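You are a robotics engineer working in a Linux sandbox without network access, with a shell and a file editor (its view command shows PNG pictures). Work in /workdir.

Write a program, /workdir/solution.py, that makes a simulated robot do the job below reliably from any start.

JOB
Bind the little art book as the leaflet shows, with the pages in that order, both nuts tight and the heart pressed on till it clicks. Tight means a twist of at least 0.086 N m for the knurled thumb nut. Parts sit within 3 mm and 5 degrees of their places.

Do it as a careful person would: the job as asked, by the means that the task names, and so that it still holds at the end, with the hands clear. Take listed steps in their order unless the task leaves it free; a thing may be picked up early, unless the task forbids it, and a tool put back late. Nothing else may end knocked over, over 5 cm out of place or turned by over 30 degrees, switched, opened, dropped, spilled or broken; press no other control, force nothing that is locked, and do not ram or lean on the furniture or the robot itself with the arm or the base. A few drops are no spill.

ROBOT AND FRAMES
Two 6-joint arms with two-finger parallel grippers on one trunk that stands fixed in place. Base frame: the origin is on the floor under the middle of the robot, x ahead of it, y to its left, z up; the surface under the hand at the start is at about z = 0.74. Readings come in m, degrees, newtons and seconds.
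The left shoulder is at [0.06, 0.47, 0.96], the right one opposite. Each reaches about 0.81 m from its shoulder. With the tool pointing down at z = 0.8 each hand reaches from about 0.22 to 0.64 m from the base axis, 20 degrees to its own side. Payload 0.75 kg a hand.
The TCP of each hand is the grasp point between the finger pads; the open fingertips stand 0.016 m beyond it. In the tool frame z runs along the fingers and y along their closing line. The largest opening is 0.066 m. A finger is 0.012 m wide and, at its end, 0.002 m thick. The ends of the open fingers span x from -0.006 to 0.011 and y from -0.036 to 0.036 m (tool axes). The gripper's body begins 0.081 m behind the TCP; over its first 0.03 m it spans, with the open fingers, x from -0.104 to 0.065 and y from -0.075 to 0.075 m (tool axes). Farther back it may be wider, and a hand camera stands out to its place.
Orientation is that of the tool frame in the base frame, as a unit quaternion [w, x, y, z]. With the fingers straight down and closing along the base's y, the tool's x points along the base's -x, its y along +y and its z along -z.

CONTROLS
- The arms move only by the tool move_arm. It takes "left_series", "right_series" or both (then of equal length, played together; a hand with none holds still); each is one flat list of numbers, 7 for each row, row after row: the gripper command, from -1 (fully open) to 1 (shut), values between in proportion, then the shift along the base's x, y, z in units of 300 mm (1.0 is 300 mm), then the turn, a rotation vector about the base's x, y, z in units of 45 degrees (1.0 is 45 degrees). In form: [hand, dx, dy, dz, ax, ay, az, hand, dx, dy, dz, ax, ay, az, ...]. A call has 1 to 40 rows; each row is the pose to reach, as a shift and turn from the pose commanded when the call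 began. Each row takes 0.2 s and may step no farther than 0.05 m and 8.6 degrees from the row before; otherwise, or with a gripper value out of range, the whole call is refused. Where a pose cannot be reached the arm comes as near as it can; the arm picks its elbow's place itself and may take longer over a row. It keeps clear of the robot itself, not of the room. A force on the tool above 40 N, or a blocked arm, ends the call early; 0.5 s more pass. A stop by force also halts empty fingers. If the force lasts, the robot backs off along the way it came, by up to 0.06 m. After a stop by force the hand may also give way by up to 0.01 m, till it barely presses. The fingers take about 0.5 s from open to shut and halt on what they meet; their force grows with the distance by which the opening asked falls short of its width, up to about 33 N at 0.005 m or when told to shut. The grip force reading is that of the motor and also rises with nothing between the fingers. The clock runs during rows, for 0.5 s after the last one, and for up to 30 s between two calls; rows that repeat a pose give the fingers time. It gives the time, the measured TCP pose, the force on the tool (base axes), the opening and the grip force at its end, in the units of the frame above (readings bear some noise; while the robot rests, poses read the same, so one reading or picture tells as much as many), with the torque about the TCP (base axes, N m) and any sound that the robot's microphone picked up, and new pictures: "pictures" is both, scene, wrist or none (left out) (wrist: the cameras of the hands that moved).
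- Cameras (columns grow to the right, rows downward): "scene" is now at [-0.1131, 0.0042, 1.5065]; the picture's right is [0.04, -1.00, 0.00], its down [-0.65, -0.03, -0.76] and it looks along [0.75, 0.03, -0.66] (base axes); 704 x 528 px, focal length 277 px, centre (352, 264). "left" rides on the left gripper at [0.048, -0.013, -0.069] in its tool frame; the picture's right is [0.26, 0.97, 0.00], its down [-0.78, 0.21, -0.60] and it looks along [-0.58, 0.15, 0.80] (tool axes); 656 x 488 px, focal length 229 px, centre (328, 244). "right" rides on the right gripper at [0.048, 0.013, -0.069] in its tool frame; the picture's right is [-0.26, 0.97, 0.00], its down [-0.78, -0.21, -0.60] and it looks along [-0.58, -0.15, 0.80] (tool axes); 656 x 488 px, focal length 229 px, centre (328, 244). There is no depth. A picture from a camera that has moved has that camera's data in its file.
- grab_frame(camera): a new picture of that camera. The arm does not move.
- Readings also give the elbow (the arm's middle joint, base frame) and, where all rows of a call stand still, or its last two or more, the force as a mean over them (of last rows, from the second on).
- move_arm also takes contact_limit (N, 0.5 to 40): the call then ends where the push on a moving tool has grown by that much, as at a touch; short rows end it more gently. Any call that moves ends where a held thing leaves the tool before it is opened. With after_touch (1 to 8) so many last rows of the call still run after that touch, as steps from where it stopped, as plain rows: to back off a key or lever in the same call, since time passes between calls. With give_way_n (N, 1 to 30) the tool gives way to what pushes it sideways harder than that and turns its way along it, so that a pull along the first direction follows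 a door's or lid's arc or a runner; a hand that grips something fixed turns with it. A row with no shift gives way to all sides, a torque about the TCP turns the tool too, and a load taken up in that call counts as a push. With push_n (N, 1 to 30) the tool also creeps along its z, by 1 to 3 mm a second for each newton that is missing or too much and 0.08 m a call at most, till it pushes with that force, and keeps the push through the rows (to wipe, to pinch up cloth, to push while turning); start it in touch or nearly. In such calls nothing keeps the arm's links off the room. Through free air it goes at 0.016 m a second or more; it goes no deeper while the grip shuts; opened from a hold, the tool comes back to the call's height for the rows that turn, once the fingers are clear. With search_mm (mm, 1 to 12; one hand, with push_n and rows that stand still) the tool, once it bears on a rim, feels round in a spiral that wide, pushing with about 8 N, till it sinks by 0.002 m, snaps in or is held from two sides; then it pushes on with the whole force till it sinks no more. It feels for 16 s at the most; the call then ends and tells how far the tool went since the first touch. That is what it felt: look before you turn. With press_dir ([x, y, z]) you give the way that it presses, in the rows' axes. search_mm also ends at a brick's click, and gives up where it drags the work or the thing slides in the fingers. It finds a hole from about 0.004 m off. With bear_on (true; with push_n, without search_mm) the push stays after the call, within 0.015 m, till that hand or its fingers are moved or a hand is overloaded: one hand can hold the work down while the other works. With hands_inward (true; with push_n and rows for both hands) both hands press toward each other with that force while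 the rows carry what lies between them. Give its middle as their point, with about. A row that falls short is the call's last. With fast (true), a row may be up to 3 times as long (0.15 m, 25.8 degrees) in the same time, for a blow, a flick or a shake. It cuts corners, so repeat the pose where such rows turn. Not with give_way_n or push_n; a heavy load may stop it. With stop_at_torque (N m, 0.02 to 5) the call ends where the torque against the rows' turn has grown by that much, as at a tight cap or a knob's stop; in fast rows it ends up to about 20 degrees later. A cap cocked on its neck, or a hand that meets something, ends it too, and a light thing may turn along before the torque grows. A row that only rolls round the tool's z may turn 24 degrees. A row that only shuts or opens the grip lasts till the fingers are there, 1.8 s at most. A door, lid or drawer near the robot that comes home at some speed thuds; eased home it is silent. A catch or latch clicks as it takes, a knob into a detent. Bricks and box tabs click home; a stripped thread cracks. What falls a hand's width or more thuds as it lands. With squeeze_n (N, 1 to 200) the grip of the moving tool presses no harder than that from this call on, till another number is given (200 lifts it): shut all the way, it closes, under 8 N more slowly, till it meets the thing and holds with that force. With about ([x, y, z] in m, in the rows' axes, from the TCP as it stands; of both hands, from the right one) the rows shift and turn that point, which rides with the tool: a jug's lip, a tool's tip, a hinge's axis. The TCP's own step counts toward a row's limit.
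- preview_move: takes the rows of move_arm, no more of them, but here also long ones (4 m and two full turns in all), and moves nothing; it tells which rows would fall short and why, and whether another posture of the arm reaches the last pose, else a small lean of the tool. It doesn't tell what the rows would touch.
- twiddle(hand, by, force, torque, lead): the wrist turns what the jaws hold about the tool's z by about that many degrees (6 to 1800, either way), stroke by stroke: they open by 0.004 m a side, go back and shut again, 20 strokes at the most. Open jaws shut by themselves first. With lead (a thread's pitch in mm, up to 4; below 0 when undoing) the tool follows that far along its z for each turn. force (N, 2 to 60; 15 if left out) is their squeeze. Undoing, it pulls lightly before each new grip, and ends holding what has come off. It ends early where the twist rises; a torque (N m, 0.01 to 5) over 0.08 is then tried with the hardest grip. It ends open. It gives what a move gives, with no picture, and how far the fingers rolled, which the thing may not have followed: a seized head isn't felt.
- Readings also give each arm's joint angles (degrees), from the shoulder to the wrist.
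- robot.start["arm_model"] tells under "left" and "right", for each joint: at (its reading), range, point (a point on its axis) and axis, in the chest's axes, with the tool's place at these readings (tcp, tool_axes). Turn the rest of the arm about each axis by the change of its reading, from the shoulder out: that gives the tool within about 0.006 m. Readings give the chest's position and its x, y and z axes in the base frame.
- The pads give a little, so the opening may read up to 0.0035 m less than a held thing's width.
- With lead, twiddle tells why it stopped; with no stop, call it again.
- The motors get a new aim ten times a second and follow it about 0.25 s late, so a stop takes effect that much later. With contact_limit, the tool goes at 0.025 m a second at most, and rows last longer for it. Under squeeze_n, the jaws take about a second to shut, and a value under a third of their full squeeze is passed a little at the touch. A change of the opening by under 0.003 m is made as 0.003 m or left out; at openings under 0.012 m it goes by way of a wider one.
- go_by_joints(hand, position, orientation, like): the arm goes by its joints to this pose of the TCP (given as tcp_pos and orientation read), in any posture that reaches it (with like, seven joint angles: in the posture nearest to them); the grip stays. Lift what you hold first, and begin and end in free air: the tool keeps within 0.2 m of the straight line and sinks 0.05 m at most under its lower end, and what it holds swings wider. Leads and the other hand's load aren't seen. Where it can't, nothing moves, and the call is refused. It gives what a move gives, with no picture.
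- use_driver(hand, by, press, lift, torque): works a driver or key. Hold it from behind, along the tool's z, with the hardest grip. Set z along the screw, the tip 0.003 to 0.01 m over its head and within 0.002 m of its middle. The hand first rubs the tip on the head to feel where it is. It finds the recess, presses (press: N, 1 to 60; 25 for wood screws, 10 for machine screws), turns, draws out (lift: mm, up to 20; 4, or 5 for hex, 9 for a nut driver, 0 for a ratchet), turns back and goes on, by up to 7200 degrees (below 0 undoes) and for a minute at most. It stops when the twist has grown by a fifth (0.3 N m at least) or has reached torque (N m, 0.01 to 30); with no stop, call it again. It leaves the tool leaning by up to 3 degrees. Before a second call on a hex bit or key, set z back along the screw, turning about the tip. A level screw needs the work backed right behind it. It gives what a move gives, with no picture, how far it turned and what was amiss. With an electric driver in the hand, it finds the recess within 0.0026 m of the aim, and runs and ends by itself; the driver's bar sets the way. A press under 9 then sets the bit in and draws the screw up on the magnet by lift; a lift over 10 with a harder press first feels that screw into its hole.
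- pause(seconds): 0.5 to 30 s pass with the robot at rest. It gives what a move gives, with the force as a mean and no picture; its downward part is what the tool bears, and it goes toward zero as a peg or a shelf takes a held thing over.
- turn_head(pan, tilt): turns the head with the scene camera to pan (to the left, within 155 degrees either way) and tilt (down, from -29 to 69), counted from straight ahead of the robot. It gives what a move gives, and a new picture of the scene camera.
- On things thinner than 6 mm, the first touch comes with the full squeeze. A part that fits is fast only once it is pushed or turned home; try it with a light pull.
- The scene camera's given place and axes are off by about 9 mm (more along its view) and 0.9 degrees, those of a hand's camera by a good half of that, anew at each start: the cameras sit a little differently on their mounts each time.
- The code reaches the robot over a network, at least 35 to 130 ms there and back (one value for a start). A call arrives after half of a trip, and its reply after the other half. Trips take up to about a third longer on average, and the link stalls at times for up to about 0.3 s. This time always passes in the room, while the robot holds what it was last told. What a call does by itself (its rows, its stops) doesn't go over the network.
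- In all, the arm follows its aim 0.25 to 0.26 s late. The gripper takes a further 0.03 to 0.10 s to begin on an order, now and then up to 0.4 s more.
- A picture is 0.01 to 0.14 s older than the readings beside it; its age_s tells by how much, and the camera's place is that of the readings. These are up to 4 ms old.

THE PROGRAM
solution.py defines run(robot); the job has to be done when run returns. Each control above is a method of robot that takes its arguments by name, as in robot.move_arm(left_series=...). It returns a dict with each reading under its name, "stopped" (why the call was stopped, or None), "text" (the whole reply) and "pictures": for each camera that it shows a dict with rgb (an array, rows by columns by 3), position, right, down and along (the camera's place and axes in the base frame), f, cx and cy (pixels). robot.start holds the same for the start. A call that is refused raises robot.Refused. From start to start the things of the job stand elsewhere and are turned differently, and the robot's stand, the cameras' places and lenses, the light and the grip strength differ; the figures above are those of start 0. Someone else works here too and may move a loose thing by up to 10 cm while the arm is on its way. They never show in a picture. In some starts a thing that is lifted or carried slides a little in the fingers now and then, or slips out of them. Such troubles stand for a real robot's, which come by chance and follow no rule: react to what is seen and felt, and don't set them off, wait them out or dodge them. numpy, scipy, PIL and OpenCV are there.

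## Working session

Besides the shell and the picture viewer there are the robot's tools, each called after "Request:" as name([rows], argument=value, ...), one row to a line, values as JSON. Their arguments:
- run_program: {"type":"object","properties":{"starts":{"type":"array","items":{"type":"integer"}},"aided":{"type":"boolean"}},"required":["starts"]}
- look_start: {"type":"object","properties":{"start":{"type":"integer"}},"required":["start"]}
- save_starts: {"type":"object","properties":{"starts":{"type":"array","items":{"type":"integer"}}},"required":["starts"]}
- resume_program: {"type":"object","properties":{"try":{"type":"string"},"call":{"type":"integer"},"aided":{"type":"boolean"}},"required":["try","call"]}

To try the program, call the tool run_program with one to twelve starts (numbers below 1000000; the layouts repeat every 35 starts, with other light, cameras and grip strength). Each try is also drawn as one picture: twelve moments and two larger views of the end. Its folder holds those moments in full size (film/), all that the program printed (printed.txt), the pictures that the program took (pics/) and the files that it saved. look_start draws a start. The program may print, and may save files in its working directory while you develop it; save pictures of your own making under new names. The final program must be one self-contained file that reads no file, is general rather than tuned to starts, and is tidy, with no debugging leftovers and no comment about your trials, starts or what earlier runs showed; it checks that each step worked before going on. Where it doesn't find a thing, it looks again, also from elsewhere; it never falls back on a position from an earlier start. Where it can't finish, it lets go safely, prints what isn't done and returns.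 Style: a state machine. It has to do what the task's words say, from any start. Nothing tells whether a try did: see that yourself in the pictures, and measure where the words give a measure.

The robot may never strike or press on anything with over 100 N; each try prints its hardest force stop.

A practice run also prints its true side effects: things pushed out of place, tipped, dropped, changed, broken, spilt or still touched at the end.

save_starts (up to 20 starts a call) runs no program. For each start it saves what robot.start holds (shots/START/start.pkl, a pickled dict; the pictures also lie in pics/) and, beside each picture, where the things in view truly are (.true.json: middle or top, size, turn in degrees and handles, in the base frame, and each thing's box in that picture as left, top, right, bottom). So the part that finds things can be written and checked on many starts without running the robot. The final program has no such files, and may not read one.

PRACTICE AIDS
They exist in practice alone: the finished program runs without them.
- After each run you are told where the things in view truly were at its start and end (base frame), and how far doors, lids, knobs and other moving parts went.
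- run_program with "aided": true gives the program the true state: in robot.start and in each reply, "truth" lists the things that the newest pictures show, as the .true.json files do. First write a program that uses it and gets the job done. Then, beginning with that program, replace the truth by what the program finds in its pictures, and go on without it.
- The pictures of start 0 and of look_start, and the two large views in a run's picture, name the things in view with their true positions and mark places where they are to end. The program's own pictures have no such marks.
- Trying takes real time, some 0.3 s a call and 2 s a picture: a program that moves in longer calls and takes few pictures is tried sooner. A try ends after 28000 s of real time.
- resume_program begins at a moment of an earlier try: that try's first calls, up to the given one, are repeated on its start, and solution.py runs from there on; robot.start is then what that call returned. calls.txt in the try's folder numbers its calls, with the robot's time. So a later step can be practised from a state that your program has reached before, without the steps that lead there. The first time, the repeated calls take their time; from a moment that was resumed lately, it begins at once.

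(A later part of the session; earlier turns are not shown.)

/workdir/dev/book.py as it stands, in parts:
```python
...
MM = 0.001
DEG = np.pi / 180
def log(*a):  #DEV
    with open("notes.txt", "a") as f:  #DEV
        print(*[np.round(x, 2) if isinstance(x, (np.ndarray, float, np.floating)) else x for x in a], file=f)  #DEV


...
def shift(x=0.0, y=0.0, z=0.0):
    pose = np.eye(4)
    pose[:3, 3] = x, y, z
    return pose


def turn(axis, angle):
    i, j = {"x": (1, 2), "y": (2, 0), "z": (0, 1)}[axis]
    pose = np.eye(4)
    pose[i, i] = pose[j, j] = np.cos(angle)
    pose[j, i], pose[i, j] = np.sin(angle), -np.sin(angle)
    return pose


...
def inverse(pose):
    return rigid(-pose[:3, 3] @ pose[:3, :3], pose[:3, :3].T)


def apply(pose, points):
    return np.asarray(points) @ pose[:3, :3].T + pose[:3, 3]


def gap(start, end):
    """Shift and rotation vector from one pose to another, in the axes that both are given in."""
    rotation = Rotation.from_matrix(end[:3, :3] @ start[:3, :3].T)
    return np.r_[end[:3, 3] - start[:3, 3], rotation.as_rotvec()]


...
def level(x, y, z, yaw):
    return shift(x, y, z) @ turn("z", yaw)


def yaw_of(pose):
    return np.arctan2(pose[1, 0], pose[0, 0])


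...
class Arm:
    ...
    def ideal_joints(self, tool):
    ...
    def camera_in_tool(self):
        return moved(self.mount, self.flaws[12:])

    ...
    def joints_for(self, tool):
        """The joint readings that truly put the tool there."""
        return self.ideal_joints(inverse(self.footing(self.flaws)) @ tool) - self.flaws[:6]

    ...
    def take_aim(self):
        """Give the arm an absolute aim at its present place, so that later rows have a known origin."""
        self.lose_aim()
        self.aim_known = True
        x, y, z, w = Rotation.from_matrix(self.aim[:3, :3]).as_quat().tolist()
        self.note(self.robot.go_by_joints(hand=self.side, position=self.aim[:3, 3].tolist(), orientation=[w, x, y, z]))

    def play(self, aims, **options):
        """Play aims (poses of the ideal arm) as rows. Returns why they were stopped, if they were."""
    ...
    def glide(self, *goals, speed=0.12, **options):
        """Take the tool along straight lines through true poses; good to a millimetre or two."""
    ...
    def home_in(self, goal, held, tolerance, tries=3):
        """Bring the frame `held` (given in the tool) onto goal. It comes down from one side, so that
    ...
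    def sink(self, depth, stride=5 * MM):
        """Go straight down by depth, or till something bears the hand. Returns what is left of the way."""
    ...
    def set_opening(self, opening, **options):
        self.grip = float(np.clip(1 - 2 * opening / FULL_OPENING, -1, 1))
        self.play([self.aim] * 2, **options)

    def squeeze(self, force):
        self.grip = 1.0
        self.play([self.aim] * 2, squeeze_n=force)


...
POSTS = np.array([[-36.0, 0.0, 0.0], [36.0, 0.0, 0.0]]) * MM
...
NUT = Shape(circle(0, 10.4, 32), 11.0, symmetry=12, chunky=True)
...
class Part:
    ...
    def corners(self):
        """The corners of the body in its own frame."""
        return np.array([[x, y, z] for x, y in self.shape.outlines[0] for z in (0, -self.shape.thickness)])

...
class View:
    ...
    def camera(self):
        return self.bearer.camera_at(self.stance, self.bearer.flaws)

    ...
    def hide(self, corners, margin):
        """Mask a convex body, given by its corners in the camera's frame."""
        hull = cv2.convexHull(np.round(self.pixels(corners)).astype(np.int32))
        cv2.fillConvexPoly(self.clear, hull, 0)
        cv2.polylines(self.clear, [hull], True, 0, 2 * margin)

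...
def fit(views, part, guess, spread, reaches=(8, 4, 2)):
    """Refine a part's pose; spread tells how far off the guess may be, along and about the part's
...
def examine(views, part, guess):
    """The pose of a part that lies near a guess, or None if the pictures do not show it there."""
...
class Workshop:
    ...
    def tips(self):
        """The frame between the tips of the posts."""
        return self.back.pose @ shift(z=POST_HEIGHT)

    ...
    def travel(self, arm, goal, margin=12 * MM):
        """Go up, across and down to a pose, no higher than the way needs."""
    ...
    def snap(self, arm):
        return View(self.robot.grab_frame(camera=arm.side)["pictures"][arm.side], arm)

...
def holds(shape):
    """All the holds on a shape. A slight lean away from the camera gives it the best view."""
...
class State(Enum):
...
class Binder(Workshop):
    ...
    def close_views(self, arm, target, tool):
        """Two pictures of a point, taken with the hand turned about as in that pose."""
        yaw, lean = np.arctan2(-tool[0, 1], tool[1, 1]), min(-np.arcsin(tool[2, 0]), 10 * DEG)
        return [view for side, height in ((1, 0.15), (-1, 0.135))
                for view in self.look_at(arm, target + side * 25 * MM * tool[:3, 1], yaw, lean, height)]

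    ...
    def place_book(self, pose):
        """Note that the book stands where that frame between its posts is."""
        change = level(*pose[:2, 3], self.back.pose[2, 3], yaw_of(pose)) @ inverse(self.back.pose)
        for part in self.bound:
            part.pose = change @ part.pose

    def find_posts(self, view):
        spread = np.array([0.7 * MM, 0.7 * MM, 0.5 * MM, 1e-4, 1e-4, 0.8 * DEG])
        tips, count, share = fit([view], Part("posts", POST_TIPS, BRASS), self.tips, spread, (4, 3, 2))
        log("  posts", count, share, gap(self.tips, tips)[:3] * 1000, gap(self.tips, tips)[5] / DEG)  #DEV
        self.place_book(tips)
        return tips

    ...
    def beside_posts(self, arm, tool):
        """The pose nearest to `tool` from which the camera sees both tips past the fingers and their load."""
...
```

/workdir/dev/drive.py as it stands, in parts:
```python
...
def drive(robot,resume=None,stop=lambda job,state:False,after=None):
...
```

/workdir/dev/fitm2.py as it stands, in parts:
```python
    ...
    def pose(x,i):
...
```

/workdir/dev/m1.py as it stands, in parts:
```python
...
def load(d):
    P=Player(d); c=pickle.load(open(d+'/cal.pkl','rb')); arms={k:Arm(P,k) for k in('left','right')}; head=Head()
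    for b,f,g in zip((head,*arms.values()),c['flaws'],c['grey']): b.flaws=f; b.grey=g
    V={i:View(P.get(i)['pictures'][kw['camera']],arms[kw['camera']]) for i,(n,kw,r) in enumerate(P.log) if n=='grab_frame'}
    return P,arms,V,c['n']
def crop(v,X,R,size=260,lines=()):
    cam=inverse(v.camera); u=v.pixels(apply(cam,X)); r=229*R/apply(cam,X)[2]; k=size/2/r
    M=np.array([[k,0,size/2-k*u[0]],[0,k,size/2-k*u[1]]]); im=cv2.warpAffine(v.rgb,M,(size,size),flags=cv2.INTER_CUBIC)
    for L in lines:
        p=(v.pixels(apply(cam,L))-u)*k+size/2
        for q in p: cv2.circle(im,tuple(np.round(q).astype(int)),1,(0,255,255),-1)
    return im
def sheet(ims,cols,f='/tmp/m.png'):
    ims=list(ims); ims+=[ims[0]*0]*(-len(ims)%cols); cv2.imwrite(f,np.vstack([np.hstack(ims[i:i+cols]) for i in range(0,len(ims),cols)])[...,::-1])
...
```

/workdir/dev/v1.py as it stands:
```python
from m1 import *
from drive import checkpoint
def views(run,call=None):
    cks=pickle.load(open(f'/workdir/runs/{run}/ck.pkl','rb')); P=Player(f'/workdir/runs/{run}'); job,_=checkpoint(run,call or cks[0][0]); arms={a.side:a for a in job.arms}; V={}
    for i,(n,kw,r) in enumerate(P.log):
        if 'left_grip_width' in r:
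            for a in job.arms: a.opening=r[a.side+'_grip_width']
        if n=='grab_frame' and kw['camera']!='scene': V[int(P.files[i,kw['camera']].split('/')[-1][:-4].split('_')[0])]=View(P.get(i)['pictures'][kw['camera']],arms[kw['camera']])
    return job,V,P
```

Request:
resume_program(try="023_start14", call=797)

```text
start 14: the program ran to its end; ended at 1139 s after 128 calls; force stops 0; side effects: none; picture: runs/025_start14/film.png
truly, at the start (base frame, m): back cover middle [0.446, 0.081, 0.777], turned 142.0 degrees; painted page middle [0.448, 0.263, 0.756], turned -88.0 degrees; spacer strip middle [0.308, -0.231, 0.755], turned -90.0 degrees; painted page middle [0.348, 0.408, 0.756], turned -92.0 degrees; spacer strip middle [0.354, -0.232, 0.755], turned -90.0 degrees; painted page middle [0.447, -0.087, 0.756], turned -88.0 degrees; spacer strip middle [0.4, -0.232, 0.755], turned -90.0 degrees; painted page middle [0.548, 0.408, 0.756], turned -92.0 degrees; spacer strip middle [0.446, -0.232, 0.755], turned -90.0 degrees; painted page middle [0.347, -0.087, 0.756], turned -88.0 degrees; spacer strip middle [0.492, -0.232, 0.755], turned -90.0 degrees; painted page middle [0.348, 0.263, 0.756], turned -92.0 degrees; spacer strip middle [0.538, -0.232, 0.755], turned -90.0 degrees; painted page middle [0.448, 0.408, 0.756], turned -88.0 degrees; spacer strip middle [0.584, -0.232, 0.755], turned -90.0 degrees; front cover middle [0.547, -0.087, 0.757], turned -90.0 degrees
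truly, at the end (base frame, m): back cover middle [0.324, 0.075, 0.777], turned -53.0 degrees; painted page middle [0.324, 0.075, 0.755], turned -53.0 degrees; spacer strip middle [0.34, 0.087, 0.788], turned -53.0 degrees; painted page middle [0.325, 0.075, 0.761], turned -53.0 degrees; painted page middle [0.325, 0.075, 0.768], turned -53.0 degrees; painted page middle [0.324, 0.075, 0.774], turned -53.0 degrees; painted page middle [0.324, 0.075, 0.781], turned -53.0 degrees; painted page middle [0.324, 0.075, 0.787], turned -53.0 degrees; painted page middle [0.324, 0.075, 0.793], turned -53.0 degrees; front cover middle [0.324, 0.074, 0.801], turned -53.0 degrees; knurled thumb nut middle [0.319, 0.115, 0.809], turned -137.0 degrees; resin heart middle [0.564, 0.09, 0.751], turned -19.0 degrees; binding board middle [0.447, 0.088, 0.746], turned -90.0 degrees; art book leaflet middle [0.797, 0.133, 0.873], turned -99.0 degrees
```

```bash
cd /workdir; grep -v "  home " runs/025_start14/notes.txt | cut -c1-200 | sed 's/None \[\]//; s/  */ /g'
```

```text
 in hand 18 1.0 [ 0.15 -0.34 0.26] [ 0.25 -0.48 -0.03]
 beside [16. -4. 20.]
 posts 25 0.74 [-0.29 0.52 0.63] 0.53
 homed left 2.2 [0.08 0.44 0.24] [-0.02 0.1 -0.28]
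touch 0 [0.03 0.42 1.54] [1.7 0.3 7.1] 0.0 J6 -44.0 lag -0.08 20.0 book -92.3 [358.95747483 78.5572286 ] 33
turn 40 [-0.35 0.65 1.93] [ 0.2 -0.3 8. ] 0.06 J6 -83.37 lag -0.71 20.0 
turn 80 [-0.46 0.95 2.02] [0.1 0.3 6.6] 0.06 J6 -123.39 lag -0.69 20.0 
turn 120 [-0.21 1.09 1.83] [0. 0.3 7.3] 0.02 J6 -163.26 lag -0.82 20.0 
open 120 [ 1.05 -0.15 2.44] [ 0.8 -0.9 0.7] 0.04 J6 -163.67 lag -0.43 30.0 
back 120 [ 4.06 -1.6 5.65] [-0.9 -0.1 1.5] -0.05 J6 159.03 lag 0.54 30.0 
shut 120 [ 3.55 -1.81 5.76] [0.7 0.1 1.5] 0.0 J6 159.49 lag 0.08 20.0 book -89.5 [357.24686638 80.05059818] 37
press 120 [ 3.44 -1.71 5.85] [-1.5 1.7 4. ] 0.03 J6 159.5 lag 0.09 20.0 
turn 160 [ 2.98 -1.21 5.94] [-2.5 1.8 3.9] 0.06 J6 120.39 lag -0.8 20.0 
turn 200 [ 2.88 -1.14 6.06] [-1.6 1.6 4.8] 0.04 J6 80.32 lag -0.73 20.0 
turn 240 [ 3.03 -1.18 6.16] [-1.3 3.3 2.8] 0.07 J6 40.29 lag -0.7 20.0 
turn 280 [ 2.65 -1.26 6.28] [-1.4 2.2 4.4] 0.07 J6 0.29 lag -0.7 20.0 
turn 320 [ 2.19 -1.18 6.27] [-1.2 0.4 2.6] 0.06 J6 -39.38 lag -1.03 20.0 
turn 360 [ 2.01 -1.05 6.37] [-1.8 1.9 1.6] 0.03 J6 -79.7 lag -0.7 20.0 
turn 400 [ 1.73 -0.67 6.46] [-0.7 0.4 3.1] 0.0 J6 -119.99 lag -0.42 20.0 
turn 440 [ 1.78 -0.4 6.64] [ 0.4 -0.9 3. ] 0.05 J6 -160.09 lag -0.32 20.0 
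open 440 [ 2.83 -1.93 6.76] [-0.1 0.4 0. ] -0.01 J6 -160.27 lag -0.15 30.0 
back 440 [ 3.55 -2. 6.97] [-0.4 0.9 -0.5] -0.03 J6 159.0 lag 0.84 30.0 
shut 440 [ 3.57 -2.12 6.97] [-0.4 1.4 0.6] -0.06 J6 159.62 lag 0.23 20.0 book -90.2 [357.95345476 78.34985402] 39
press 440 [ 3.56 -2.12 6.97] [-1.6 3.2 3.5] -0.01 J6 159.68 lag 0.19 20.0 
turn 480 [ 1.54 -1.09 7.35] [0.3 1.6 2.2] 0.05 J6 120.43 lag -0.56 20.0 
turn 520 [ 0.81 -0.43 7.34] [-0.4 0.5 1.6] 0.02 J6 80.25 lag -0.38 20.0 
turn 560 [ 1.27 -0.26 7.54] [-0.1 -0.3 1.6] 0.06 J6 40.52 lag -0.65 20.0 
turn 600 [ 2.02 -0.41 7.65] [-0.5 0.5 3.4] 0.07 J6 0.6 lag -0.73 20.0 
turn 640 [2.67 0.09 7.85] [ 0.4 -0.8 6.8] 0.1 J6 -39.49 lag -0.64 20.0 
turn 680 [3.52 0.28 7.65] [-1.6 0.5 5. ] 0.05 J6 -79.29 lag -0.84 20.0 
turn 720 [ 3.46 -0.47 7.65] [-0.3 -0.2 2.6] 0.07 J6 -118.99 lag -1.15 20.0 
turn 760 [ 3.53 -1.44 8.16] [-0.3 0.3 6. ] 0.06 J6 -159.65 lag -0.48 20.0 
open 760 [ 2.9 -2.13 8.47] [ 1.4 -1.3 2.8] 0.08 J6 -160.05 lag -0.1 30.0 
back 760 [5.94 1.03 8.12] [-0.3 -1.1 -0.5] -0.03 J6 159.43 lag 0.47 30.0 
shut 760 [ 5.76 -0.7 7.95] [-0.1 0.5 0.6] -0.01 J6 159.72 lag 0.18 0.0 book -87.5 [367.97971983 78.77440475] 2
press 760 [4.92 0.11 8.44] [-1.3 0.8 3. ] -0.03 J6 159.71 lag 0.21 0.0 
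turn 800 [ 1.59 -0.47 8.24] [-0.4 0.5 2.9] 0.04 J6 120.33 lag -0.41 0.0 book -84.6 [371.66722556 79.00517459] 3
turn 840 [ 1.42 -0.21 8.23] [0.2 0.4 3.4] 0.03 J6 80.42 lag -0.5 0.0 book -76.5 [375.00205763 79.78426175] 25
turn 880 [ 2.52 -0.87 8.46] [-1.4 2. 2.4] 0.07 J6 40.62 lag -0.7 0.0 book -76.2 [374.60558269 80.70250102] 17
turn 920 [ 2.83 -0.23 8.44] [-0.8 0.4 3. ] 0.11 J6 0.42 lag -0.5 0.0 book -76.3 [375.31846835 80.796976 ] 18
turn 960 [3.96 1.77 8.34] [-0.4 -1.1 5.5] 0.04 J6 -39.28 lag -0.8 0.0 book -76.5 [375.66792393 81.52221249] 7
turn 1000 [4.62 1.69 8.33] [-1.1 -0.4 2.8] 0.07 J6 -79.6 lag -0.48 0.0 book -77.5 [374.08744841 85.37909908] 16
turn 1040 [4.66 1.35 8.24] [-0.9 0.8 2.6] 0.01 J6 -119.61 lag -0.47 0.0 book -76.7 [373.53806908 91.59020498] 22
turn 1080 [4.09 1.52 8.33] [-0.2 -0.9 4.2] 0.02 J6 -159.85 lag -0.23 0.0 book -76.6 [371.11060654 100.50511487] 45
open 1080 [5.7 2.32 7.72] [ 0.2 -2. 1.4] 0.01 J6 -159.88 lag -0.21 29.7 
back 1080 [ 3.44 -2.53 8.37] [0.7 0.5 4.3] -0.06 J6 159.13 lag 0.66 30.0 
shut 1080 [ 3.72 -1.8 8.27] [ 2.3 -1.8 1. ] -0.04 J6 159.8 lag -0.01 0.0 book -69.8 [365.69264492 98.43321735] 29
press 1080 [ 2.67 -0.78 8.36] [-0.3 -0.2 2.6] -0.02 J6 159.8 lag 0.01 0.0 
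turn 1120 [ 0.95 -0.26 8.65] [ 0.9 -0.6 5. ] 0.05 J6 120.45 lag -0.64 0.0 book -69.9 [369.80598859 86.32657731] 26
turn 1160 [ 1.78 -0.48 8.53] [ 0. -0.8 4.5] 0.07 J6 80.16 lag -0.35 0.0 book -70.0 [367.90896741 89.66967674] 22
turn 1200 [ 2.28 -0.34 8.43] [-1.1 0.4 3.6] 0.04 J6 40.24 lag -0.43 0.0 book -70.1 [368.27834523 89.73081281] 22
turn 1240 [3.04 0.68 8.33] [-1.3 0. 4.2] 0.07 J6 0.49 lag -0.68 0.0 book -70.3 [368.50099357 89.80365544] 20
turn 1280 [3.66 1.58 8.33] [-1.6 0.9 3.1] 0.06 J6 -39.58 lag -0.61 0.0 book -70.3 [371.24651309 82.9512895 ] 12
turn 1320 [2.78 1.39 8.53] [-1.3 0.2 3.9] 0.05 J6 -79.96 lag -0.23 0.0 book -76.0 [367.94823641 83.34465523] 5
turn 1360 [2.91 1.27 8.52] [ 1.3 -0.9 3.8] 0.01 J6 -119.98 lag -0.21 0.0 book -70.6 [370.5190562 88.13054901] 20
turn 1400 [2.88 0.81 8.53] [ 0.5 -1.1 3.4] 0.0 J6 -159.98 lag -0.21 0.0 book -70.5 [370.35897028 88.08079566] 20
open 1400 [ 0.59 -2.14 8.38] [ 1.6 -1.2 3.5] -0.01 J6 -160.05 lag -0.15 30.0 
back 1400 [ 2.51 -1.58 8.56] [ 0.8 -0.5 5.4] -0.06 J6 159.09 lag 0.76 30.0 
shut 1400 [5.13 0.94 8.93] [ 0.5 -0.9 2.1] -0.01 J6 159.67 lag 0.18 0.0 book -66.8 [367.74593538 86.79491179] 3
press 1400 [4.27 1.68 8.82] [-0.2 -0.1 3.6] -0.01 J6 159.72 lag 0.15 0.0 
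turn 1440 [1.58 0.33 8.85] [-0.1 0.6 3.8] 0.08 J6 120.63 lag -0.76 0.0 book -70.5 [365.72080476 86.08285431] 2
turn 1480 [0.85 0.82 8.73] [ 0.6 -0.7 2.9] 0.06 J6 80.52 lag -0.66 0.0 book -69.8 [365.98046117 84.64733596] 3
turn 1520 [1.97 0.05 8.75] [-1.3 1.7 3.8] 0.06 J6 40.35 lag -0.48 0.0 book -71.4 [367.20540409 83.52333902] 3
turn 1560 [ 2. -0.14 11.86] [ 1.1 -0.6 0.7] 0.06 J6 0.43 lag -0.56 0.0 book -73.4 [364.38271572 82.94330487] 4
turn 1600 [ 2.46 -0.56 12.18] [ 0.4 -0.7 0.3] 0.02 J6 -39.59 lag -0.54 0.0 book -76.8 [364.58643905 78.77548224] 7
turn 1640 [ 3.46 -1.66 12.19] [-0.7 -0.1 0.7] 0.08 J6 -79.53 lag -0.61 0.0 book -78.7 [364.12178116 83.96431596] 3
turn 1680 [ 2.64 -1.09 12.28] [-0.2 0.4 1.5] 0.04 J6 -119.4 lag -0.74 0.0 book -70.9 [366.54700371 84.80923268] 4
turn 1720 [ 2.48 -0.21 12.68] [ 0.1 0.5 -0.1] 0.04 J6 -159.78 lag -0.35 0.0 book -53.2 [363.13980823 82.30974721] 18
open 1720 [ 2.43 -3.33 12.8 ] [0.3 0.2 0.1] -0.03 J6 -160.01 lag -0.14 29.7 
back 1720 [ 2.74 -3.1 12.78] [ 1.1 -0.6 0.5] -0.02 J6 159.11 lag 0.75 30.0 
shut 1720 [ 2.75 -3.12 12.68] [ 0.3 -0.4 0.2] -0.01 J6 159.6 lag 0.26 0.0 book -64.5 [367.12838091 66.80866038] 4
press 1720 [ 1.78 -1.88 12.57] [ 0. -1.4 1.1] -0.01 J6 159.66 lag 0.22 0.0 
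more 1724 [ 2.4 -2.09 13.28] [-1.2 1.3 0.7] 0.03 J6 155.91 lag -0.04 0.0 book -73.3 [365.36961818 66.29615342] 4
more 1728 [ 1.83 -1.69 13.18] [ 0.8 0.8 -0.4] 0.04 J6 152.39 lag -0.51 0.0 book -72.5 [362.2545208 65.2580324] 3
more 1732 [ 2.85 -2.41 13.38] [ 0.7 -0.1 1.1] 0.03 J6 148.03 lag -0.15 0.0 book -72.6 [358.23672106 73.71434536] 6
more 1736 [ 2.38 -2.31 13.88] [-0.1 -0.9 0.8] 0.01 J6 144.16 lag -0.28 0.0 book -73.9 [357.39371361 73.34772049] 4
more 1740 [ 2.67 -3.22 14.59] [-0.2 0.9 -0.1] 0.01 J6 140.22 lag -0.34 0.0 book -76.7 [355.90211628 73.12169828] 6
more 1744 [ 2.53 -3.01 14.69] [-0.1 0.9 1.2] 0.01 J6 136.12 lag -0.24 0.0 book -78.6 [355.59552279 70.6726768 ] 5
```

```bash
cd /workdir
cat > solution.py <<'E'
import sys; sys.path.insert(0,'/workdir/dev')
from drive import *
def exp(self):
    part, arm = self.part, self.move.arm
    post = POSTS[2 - sum(n in self.loose for n in self.nuts)]
    def wound(tool): return tool @ turn('z', arm.sign*arm.joints_for(tool)[5]-160*DEG)
    part.colours+=("dark brass",); keep=self.load[arm]; held=keep[1]
    tool = wound(self.tips @ shift(*post) @ shift(z=part.shape.thickness) @ inverse(held))
    self.travel(arm, self.beside_posts(arm, tool))
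    view = self.snap(arm)
    self.load[arm]=keep
    view.hide(apply(inverse(arm.camera_in_tool()) @ keep[1], part.corners()), 3)
    was=self.tips; tips = self.find_posts(view)
    goal=tips@inverse(was)@tool@held
    arm.home_in(shift(z=2 * MM) @ goal, held, 0.6 * MM)
    arm.sink(6*MM, 1.5*MM)
    total=0
    def show(tag,pic=False):
        q=arm.ideal_joints(arm.aim)[5]
        b=''
        if pic:
            v=self.snap(arm); p,c,s=fit([v],self.front,self.front.pose,np.array([.005,.005,.002,.02,.02,.2]),(20,12,6,3,2)); b=f'book {yaw_of(p)/DEG:.1f} {(p[:3,3]*1000).round(1)} {c}'
        log(tag,total,gap(goal,arm.tool @ held)[:3] * 1000, arm.force, arm.reply[arm.side+'_ft_torque'][2], 'J6',arm.joints[5]/DEG, 'lag',(q-arm.joints[5])/DEG, arm.opening*1000, arm.reply['t'],arm.reply['stopped'],[l for l in arm.reply['text'].split('\n') if not l.startswith(('left','right','chest','head','t:'))],b)
    show('touch',True)
    for k in range(7):
        q0=arm.joints[5]
        stopped=arm.play([arm.aim@turn('z',a*DEG) for a in np.arange(1,41)*8],push_n=6,stop_at_torque=0.05); total+=round((q0-arm.joints[5])/DEG); show('turn',True)
        if stopped: break
        if k==0:
            arm.glide(shift(z=5*MM)@arm.tool,speed=.03); show('pull',True)
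            arm.glide(shift(z=-5*MM)@arm.tool,speed=.03); show('down',True)
            self.load.pop(arm); self.loose.remove(part); self.bound.append(part)
        part.pose=arm.tool@held
        arm.set_opening(.034); show('open')
        arm.glide(shift(z=40*MM)@arm.tool)
        tool=wound(level(*part.pose[:3,3],0)@holds(NUT)[0].tool)
        arm.take_aim(); arm.set_opening(.066)
        vs=self.close_views(arm,part.middle,tool)
        p=examine(vs,self.front,self.front.pose); self.place_book(p)
        n,c,s=fit(vs,part,level(*apply(self.tips,post)[:2],part.pose[2,3],0),np.array([.001,.001,.002,.002,.002,1e-4]),(6,4,2,2))
        log('nut',c,s,(n[:3,3]-apply(p,post))*1000)
        tool=wound(n@holds(NUT)[0].tool)
        arm.set_opening(.034)
        self.travel(arm,shift(z=.03)@tool)
        arm.home_in(shift(z=4*MM)@tool,np.eye(4),.8*MM); arm.sink(arm.tool[2,3]-tool[2,3]-.5*MM)
        goal=n; held=inverse(holds(NUT)[0].tool)
        arm.squeeze(30); show('shut')
    for k in range(10):
        q0=arm.joints[5]
        arm.play([arm.aim@turn('z',a*DEG) for a in (1,2,3,3,3,3)],push_n=6 if k<5 else 15,bear_on=True); total+=round((q0-arm.joints[5])/DEG); show('more',True)
def run(robot):
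    drive(robot,("023_start14",797),stop=lambda j,s:s is State.SCREW,after=exp)
E
```

```text
(no output)
```

Request:
resume_program(try="023_start14", call=797)

```text
start 14: the program ran to its end; ended at 1338 s after 174 calls; force stops 0; side effects: bind nut0 is still touched; picture: runs/026_start14/film.png
truly, at the start (base frame, m): back cover middle [0.446, 0.081, 0.777], turned 142.0 degrees; painted page middle [0.448, 0.263, 0.756], turned -88.0 degrees; spacer strip middle [0.308, -0.231, 0.755], turned -90.0 degrees; painted page middle [0.348, 0.408, 0.756], turned -92.0 degrees; spacer strip middle [0.354, -0.232, 0.755], turned -90.0 degrees; painted page middle [0.447, -0.087, 0.756], turned -88.0 degrees; spacer strip middle [0.4, -0.232, 0.755], turned -90.0 degrees; painted page middle [0.548, 0.408, 0.756], turned -92.0 degrees; spacer strip middle [0.446, -0.232, 0.755], turned -90.0 degrees; painted page middle [0.347, -0.087, 0.756], turned -88.0 degrees; spacer strip middle [0.492, -0.232, 0.755], turned -90.0 degrees; painted page middle [0.348, 0.263, 0.756], turned -92.0 degrees; spacer strip middle [0.538, -0.232, 0.755], turned -90.0 degrees; painted page middle [0.448, 0.408, 0.756], turned -88.0 degrees; spacer strip middle [0.584, -0.232, 0.755], turned -90.0 degrees; front cover middle [0.547, -0.087, 0.757], turned -90.0 degrees
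truly, at the end (base frame, m): back cover middle [0.338, 0.067, 0.777], turned -95.0 degrees; painted page middle [0.337, 0.068, 0.755], turned -95.0 degrees; spacer strip middle [0.357, 0.066, 0.788], turned -95.0 degrees; painted page middle [0.338, 0.067, 0.762], turned -95.0 degrees; spacer strip middle [0.358, 0.066, 0.782], turned -95.0 degrees; painted page middle [0.338, 0.067, 0.768], turned -95.0 degrees; spacer strip middle [0.358, 0.066, 0.775], turned -95.0 degrees; painted page middle [0.338, 0.068, 0.774], turned -95.0 degrees; spacer strip middle [0.357, 0.066, 0.763], turned -95.0 degrees; painted page middle [0.338, 0.068, 0.781], turned -95.0 degrees; spacer strip middle [0.358, 0.065, 0.756], turned -95.0 degrees; painted page middle [0.338, 0.068, 0.787], turned -95.0 degrees; spacer strip middle [0.358, 0.066, 0.769], turned -95.0 degrees; painted page middle [0.337, 0.068, 0.794], turned -95.0 degrees; spacer strip middle [0.357, 0.066, 0.795], turned -95.0 degrees; front cover middle [0.337, 0.068, 0.801], turned -95.0 degrees
```

```bash
cd /workdir; grep -v "  home " runs/026_start14/notes.txt | cut -c1-260 | sed 's/None \[\]//; s/  */ /g'
```

```text
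 in hand 18 1.0 [ 0.14 -0.34 0.24] [ 0.2 -0.53 -0.03]
 beside [-16. 12. 20.]
 posts 31 0.91 [-0.61 0.36 0.1 ] 0.47
 homed left 2.2 [-0.32 -0.11 0.6 ] [ 0.18 -0.02 -0.11]
touch 0 [ 0.84 -0.68 0.92] [ 0.3 -0.9 10.4] -0.04 J6 160.51 lag 0.3 20.0 1026.9 book -92.0 [359.4 79. 801.1] 44
turn 319 [ 0.19 -0.68 -2.11] [ 1.6 -1.7 6.4] 0.06 J6 -158.6 lag -0.59 20.0 1037.7 book -92.1 [359.6 77.6 800.7] 46
pull 319 [-0.55 -0.26 -0.91] [ 1. -0.2 -4.8] -0.02 J6 -158.62 lag 0.24 20.0 1038.8 book -91.7 [358.6 78.2 801.8] 47
down 319 [ 0.21 -0.79 -2.1 ] [0. 1.4 7.8] -0.09 J6 -158.5 lag 0.11 20.0 1039.9 book -91.7 [359.6 77.2 800.6] 47
open 319 [-0.9 -0.4 -6.22] [ 0.5 -0.8 1.2] 0.0 J6 -158.5 lag 0.11 34.0 1041.2 
 examine front cover 2 107 0.83 2.87 [358.43 78.06 800.98] [ 0.39 -0.24 -91. ]
nut 44 0.69 [ 0.71 -0.28 15.3 ]
 homed left 2.2 [ 0.41 -0.59 -0.35] [-0.06 0.11 -0.09]
shut 319 [-0.28 1.47 -0.97] [0. 0.5 3.2] 0.02 J6 160.12 lag 0.24 20.0 1070.9 
turn 638 [-1.6 0.44 -2.54] [-1.9 1.1 8.1] 0.07 J6 -159.09 lag -0.56 20.0 1085.5 book -91.4 [358.7 77.1 800.7] 46
open 638 [-1.06 0.25 -3.35] [ 0.5 -0.3 1.5] 0.07 J6 -159.08 lag -0.56 34.0 1086.8 
 examine front cover 2 111 0.9 2.74 [358.18 77.62 800.62] [ -0.46 -0.23 -90.91]
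nut 40 0.62 [ 0.48 -0.22 15.13]
 homed left 2.2 [0.99 0.45 0.71] [-0.03 0.07 0.15]
 homed left 2.2 [-0.24 -0.1 -0.09] [-0.05 0.01 -0.2 ]
shut 638 [ 0.35 -0.02 -0.62] [ 1. -0.8 5.4] 0.0 J6 160.4 lag 0.11 20.0 1121.5 
turn 957 [ 0.5 -1.17 -1.3 ] [-1.8 2. 7.4] 0.05 J6 -158.98 lag -0.52 20.0 1135.3 book -92.0 [358.9 75.9 801.3] 44
open 957 [-0.77 0.16 -5.62] [-1. -0.1 1.2] 0.06 J6 -159.08 lag -0.41 34.0 1136.7 
 examine front cover 2 107 0.83 2.76 [357.94 76.63 801.3 ] [ -0.42 0.06 -91.35]
nut 36 0.56 [ 0.5 -0.38 14.13]
 homed left 2.2 [ 0.84 0.12 -0.24] [-0.06 -0.09 -0.22]
 homed left 2.2 [1.35 0.74 0.37] [-0.08 -0.05 -0.11]
 homed left 2.2 [0.6 0.45 0.46] [-0.03 -0.09 -0.02]
shut 957 [-0.95 0.48 0.22] [-0.2 -0.7 4. ] -0.01 J6 160.1 lag 0.42 20.0 1176.7 
turn 1276 [-1.21 -0.44 -0.87] [-0.4 0.8 7.8] 0.1 J6 -159.0 lag -0.48 19.7 1189.7 book -91.9 [358. 75.3 801.3] 44
open 1276 [-1.94 -0.53 -2.88] [-0.2 0.4 1.1] 0.03 J6 -159.51 lag 0.03 33.8 1191.0 
 examine front cover 2 113 0.89 2.79 [357.14 75.84 801.67] [ -0.71 0.13 -91.24]
nut 39 0.61 [ 0.42 -0.39 12.53]
 homed left 2.2 [ 0.27 -0.12 0.59] [ 0.06 0.15 -0.25]
shut 1276 [-0.02 0.46 -0. ] [ 0.9 -0.7 5.5] 0.01 J6 160.39 lag 0.05 19.7 1220.6 
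turn 1595 [-0.01 -0.74 -1.1 ] [-0.5 1.3 6.4] 0.08 J6 -158.79 lag -0.77 19.7 1234.4 book -92.3 [358.1 74.5 801.9] 44
open 1595 [-0.83 -0.34 -3.9 ] [-0.4 -0.7 1.4] -0.01 J6 -159.2 lag -0.36 33.8 1236.2 
 examine front cover 2 93 0.72 2.69 [356.99 74.95 802.62] [ -0.63 0.04 -91.68]
nut 36 0.56 [ 0.48 -0.3 11.22]
 homed left 2.2 [0.49 0.6 0.16] [ 0.03 -0.05 -0.09]
shut 1595 [-0.55 -0.31 0.35] [ 0.8 -0.2 4.1] -0.03 J6 160.23 lag 0.43 19.7 1265.7 
turn 1914 [-0.48 -1.65 -0.75] [0.4 2.1 6.8] 0.07 J6 -158.85 lag -0.49 19.7 1278.4 book -93.6 [357.4 72.1 802.9] 36
open 1914 [-1.24 -0.43 -4.07] [-0.8 1.3 3.2] 0.07 J6 -159.09 lag -0.25 33.5 1279.7 
 examine front cover 2 69 0.54 2.79 [355.5 73.47 804.33] [ -0.63 0.02 -92.17]
nut 37 0.58 [0.66 0.18 9.98]
 homed left 2.2 [ 0.35 0.56 -0.21] [0.11 0.09 0.04]
shut 1914 [-0.52 0.09 -1.21] [1. 0.1 3.3] 0.0 J6 160.11 lag 0.45 19.7 1309.2 
 STOPPED stopped in row 40 (left hand): the torque grew by the amount asked; the commanded pose is now the measured one []
turn 2233 [-0.41 -0.7 -2.22] [-1.9 2.1 -0.7] 0.03 J6 -158.88 lag 0.02 19.7 1323.9 stopped in row 40 (left hand): the torque grew by the amount asked; the commanded pose is now the measured one ['stopped in row 40 (left hand): the torque grew by the amount as
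more 2235 [ 1.48 -2.23 -2.2 ] [-2.1 2.3 7.5] 0.07 J6 -161.05 lag -0.8 19.7 1325.8 book -95.5 [358.1 70.2 804.4] 33
more 2238 [ 2.22 -2.44 -2.3 ] [-1.9 1.9 5.8] 0.08 J6 -163.96 lag -0.9 19.7 1327.7 book -94.2 [357.6 71.2 804.5] 28
more 2241 [ 2.43 -2.67 -2.29] [-2.4 3.1 6.6] 0.03 J6 -167.28 lag -0.58 19.7 1329.6 book -94.6 [357.6 71. 804.6] 31
more 2244 [ 2.85 -3.16 -2.39] [-0.6 0.7 7.6] 0.08 J6 -169.99 lag -0.87 19.7 1331.5 book -96.4 [359.1 69.1 804.2] 35
more 2247 [ 2.94 -3.29 -2.38] [0.1 0.8 6.1] 0.07 J6 -173.39 lag -0.47 19.7 1333.4 book -96.6 [358.6 68.7 804.2] 35
 STOPPED out of reach ['left hand out of reach, approached as far as the arm can: row 3 (row 3: joint 6 at its end (1 is at the shoulder); short by 0.0 m and 0.0 degrees)']
more 2248 [ 5.78 -3.86 -2.7 ] [-2.7 3.5 13.9] 0.07 J6 -174.7 lag 0.02 19.7 1334.7 book -95.8 [360.6 69.2 804.7] 33
 STOPPED out of reach ['left hand out of reach, approached as far as the arm can: row 1 (row 1: joint 6 at its end (1 is at the shoulder); short by 0.0 m and 1.0 degrees)']
more 2248 [ 5.69 -4.24 -2.8 ] [-3.3 4.4 15.5] 0.11 J6 -174.89 lag 0.02 19.7 1335.6 book -94.7 [359.2 70. 804.7] 31
 STOPPED out of reach ['left hand out of reach, approached as far as the arm can: row 1 (row 1: joint 6 at its end (1 is at the shoulder); short by 0.0 m and 1.0 degrees)']
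more 2248 [ 5.18 -4.52 -3.2 ] [-1.5 4.2 15.9] 0.05 J6 -174.97 lag 0.02 19.7 1336.5 book -96.8 [360.3 67.7 804.4] 35
 STOPPED out of reach ['left hand out of reach, approached as far as the arm can: row 1 (row 1: joint 6 at its end (1 is at the shoulder); short by 0.0 m and 1.0 degrees)']
more 2248 [ 4.67 -4.93 -3.6 ] [-1.8 4.9 15.3] 0.03 J6 -174.95 lag 0.02 19.7 1337.5 book -97.0 [359.6 67.1 804. ] 36
 STOPPED out of reach ['left hand out of reach, approached as far as the arm can: row 1 (row 1: joint 6 at its end (1 is at the shoulder); short by 0.0 m and 1.0 degrees)']
more 2248 [ 4.88 -5.32 -3.41] [-1.4 4.4 15.1] 0.04 J6 -175.09 lag 0.02 19.7 1338.4 book -96.9 [359.9 67.2 803.9] 35
```

```bash
cd /workdir/dev; ls ../runs/026_start14/pics/*.png | xargs -n1 basename | tr '\n' ' '; cp ../runs/023_start14/ck.pkl ../runs/026_start14/ck.pkl; cat > n3.py <<'E'
from v1 import *
job,V,P=views('026_start14',797)
ks=sorted(V); print(ks)
pairs=[(a,b) for a,b in zip(ks,ks[1:]) if V[a].opening>.06 and V[b].opening>.06 and b-a<4]
ims=[]
pose=job.front.pose
for a,b in pairs:
    vs=[V[a],V[b]]; pose,c,s=fit(vs,job.front,pose,ANYHOW,(12,6,4,2,2)); print(a,pose[:3,3]*1000,c,[v.stance/DEG for v in vs][:1])
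    if (a,b) in (pairs[0],pairs[3],pairs[-1]):
        ims+=[np.clip(crop(v,apply(pose,FRONT_COVER.middle),.075,420,[apply(pose,FRONT_COVER.points)])*1.5,0,255) for v in vs]
sheet(ims[::2]+ims[1::2],3)
E
python3 n3.py 2>&1 | grep -v WARN
```

```text
1000_left.png 1002_left.png 1014_left.png 1016_left.png 1018_left.png 1020_left.png 1022_left.png 1024_left.png 1026_left.png 1028_left.png 1030_left.png 1032_left.png 1034_left.png 856_left.png 859_left.png 868_left.png 870_left.png 872_left.png 874_left.png 882_left.png 884_left.png 895_left.png 902_left.png 904_left.png 921_left.png 928_left.png 930_left.png 952_left.png 959_left.png 961_left.png 972_left.png 980_left.png 982_left.png 993_left.png [856, 859, 868, 870, 872, 874, 882, 884, 895, 902, 904, 921, 928, 930, 952, 959, 961, 972, 980, 982, 993, 1000, 1002, 1014, 1016, 1018, 1020, 1022, 1024, 1026, 1028, 1030, 1032, 1034]
882 [358.45  78.13 800.86] 113 [array([ 54.84,  22.85,  90.46,  -1.72,  67.35, 163.97])]
902 [358.21  77.65 800.4 ] 113 [array([ 54.91,  22.47,  91.83,  -1.69,  66.3 , 164.09])]
928 [358.01  76.62 800.9 ] 117 [array([ 54.86,  22.93,  90.64,  -1.75,  67.01, 164.15])]
959 [357.28  75.87 800.86] 114 [array([ 54.98,  22.86,  90.87,  -1.62,  67.14, 164.02])]
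980 [357.13  74.92 801.08] 120 [array([ 55.16,  23.04,  90.61,  -1.66,  66.87, 164.28])]
1000 [355.75  73.37 801.11] 118 [array([ 55.42,  23.22,  90.36,  -1.6 ,  67.33, 163.96])]
```

View /tmp/m.png

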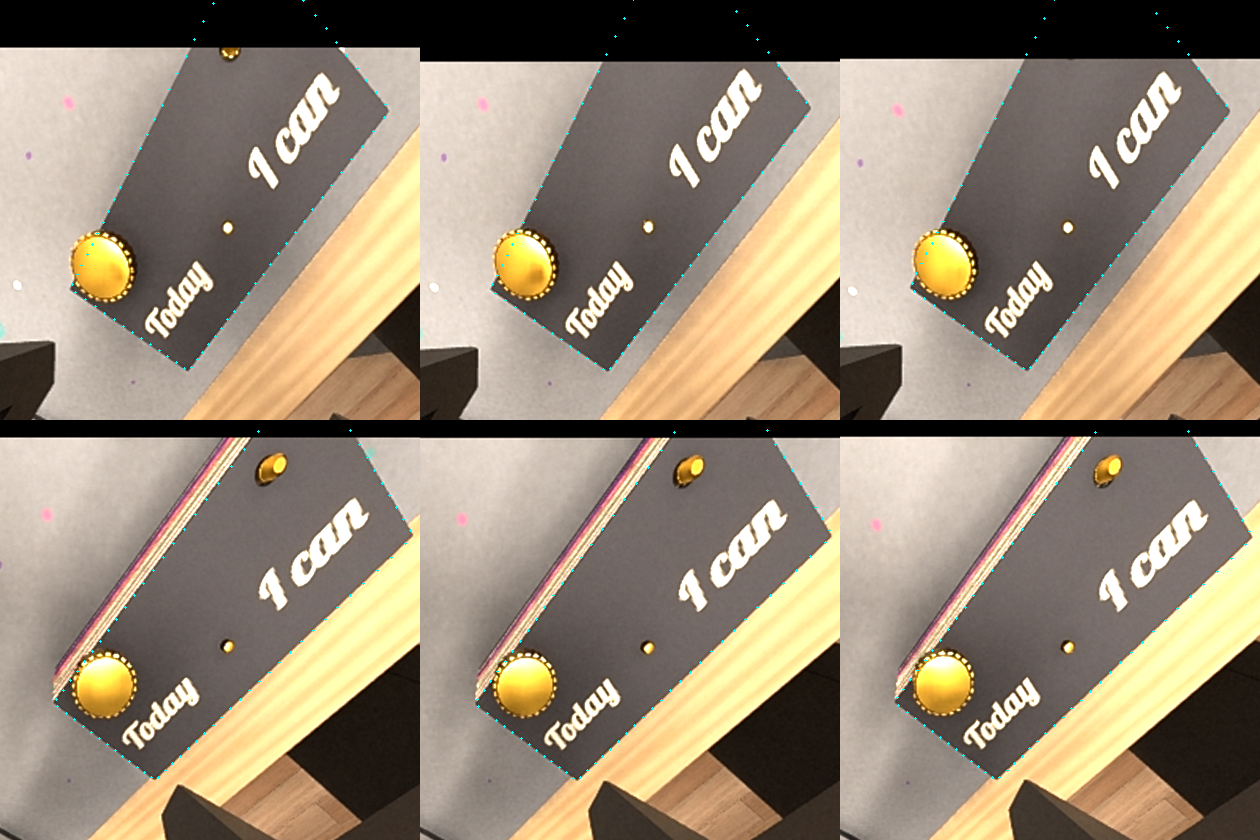

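```bash
cd /workdir/dev; cat > n4.py <<'E'
from v1 import *
job,V,P=views('026_start14',797)
ks=sorted(V)
pairs=[(a,b) for a,b in zip(ks,ks[1:]) if V[a].opening>.06 and V[b].opening>.06 and b-a<4]
ims=[]
pose=job.front.pose; nut=job.nuts[0]; nut.colours+=('dark brass',)
for a,b in pairs:
    vs=[V[a],V[b]]; pose,c,s=fit(vs,job.front,pose,ANYHOW,(12,6,4,2,2))
    g=pose@shift(-.036,0,.0135)
    n,c,s=fit(vs,nut,g,np.array([.002,.002,.004,.002,.002,1e-4]),(6,4,2,2)); print(a,(inverse(pose)@n)[:3,3]*1000,n[2,3]*1000,c)
pose=job.front.pose
for k in (870,895,921,952,972,993,1014,1024):
    v=V[k]; pose,c,s=fit([v],job.front,pose,np.array([.005,.005,.002,.02,.02,.2]),(20,12,6,3,2))
    tool=v.camera@inverse(job.arms[0].camera_in_tool()); print(k,(inverse(pose)@tool)[:3,3]*1000,pose[2,3]*1000,c)
    ims.append(np.clip(crop(v,apply(tool,[0,0,.012]),.03,320)*2,0,255))
sheet(ims,4)
E
python3 n4.py 2>&1 | grep -v WARN
```

```text
882 [-35.53   0.73  15.67] 816.3259511519622 37
902 [-35.68   0.42  15.28] 815.4770465373165 42
928 [-35.33   0.2   15.39] 816.2988871134712 40
959 [-35.36   0.18  13.71] 814.5679923434269 35
980 [-35.1    0.21  13.41] 814.4130897143941 37
1000 [-35.58   0.38  12.9 ] 813.9018128919215 42
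870 [-36.34  -0.28  22.26] 800.7009728560121 48
895 [-38.11  -3.1   20.43] 800.5387654997161 47
921 [-36.85  -1.39  20.81] 801.0259117700617 51
952 [-36.81  -1.9   21.33] 800.8832358228534 48
972 [-36.64  -1.8   19.68] 801.0408554215657 49
993 [-37.2   -1.38  19.59] 801.0346676292359 47
1014 [-36.62  -1.91  19.47] 800.8122782466824 46
1024 [-36.01  -1.2   19.53] 800.9946435084839 50
```

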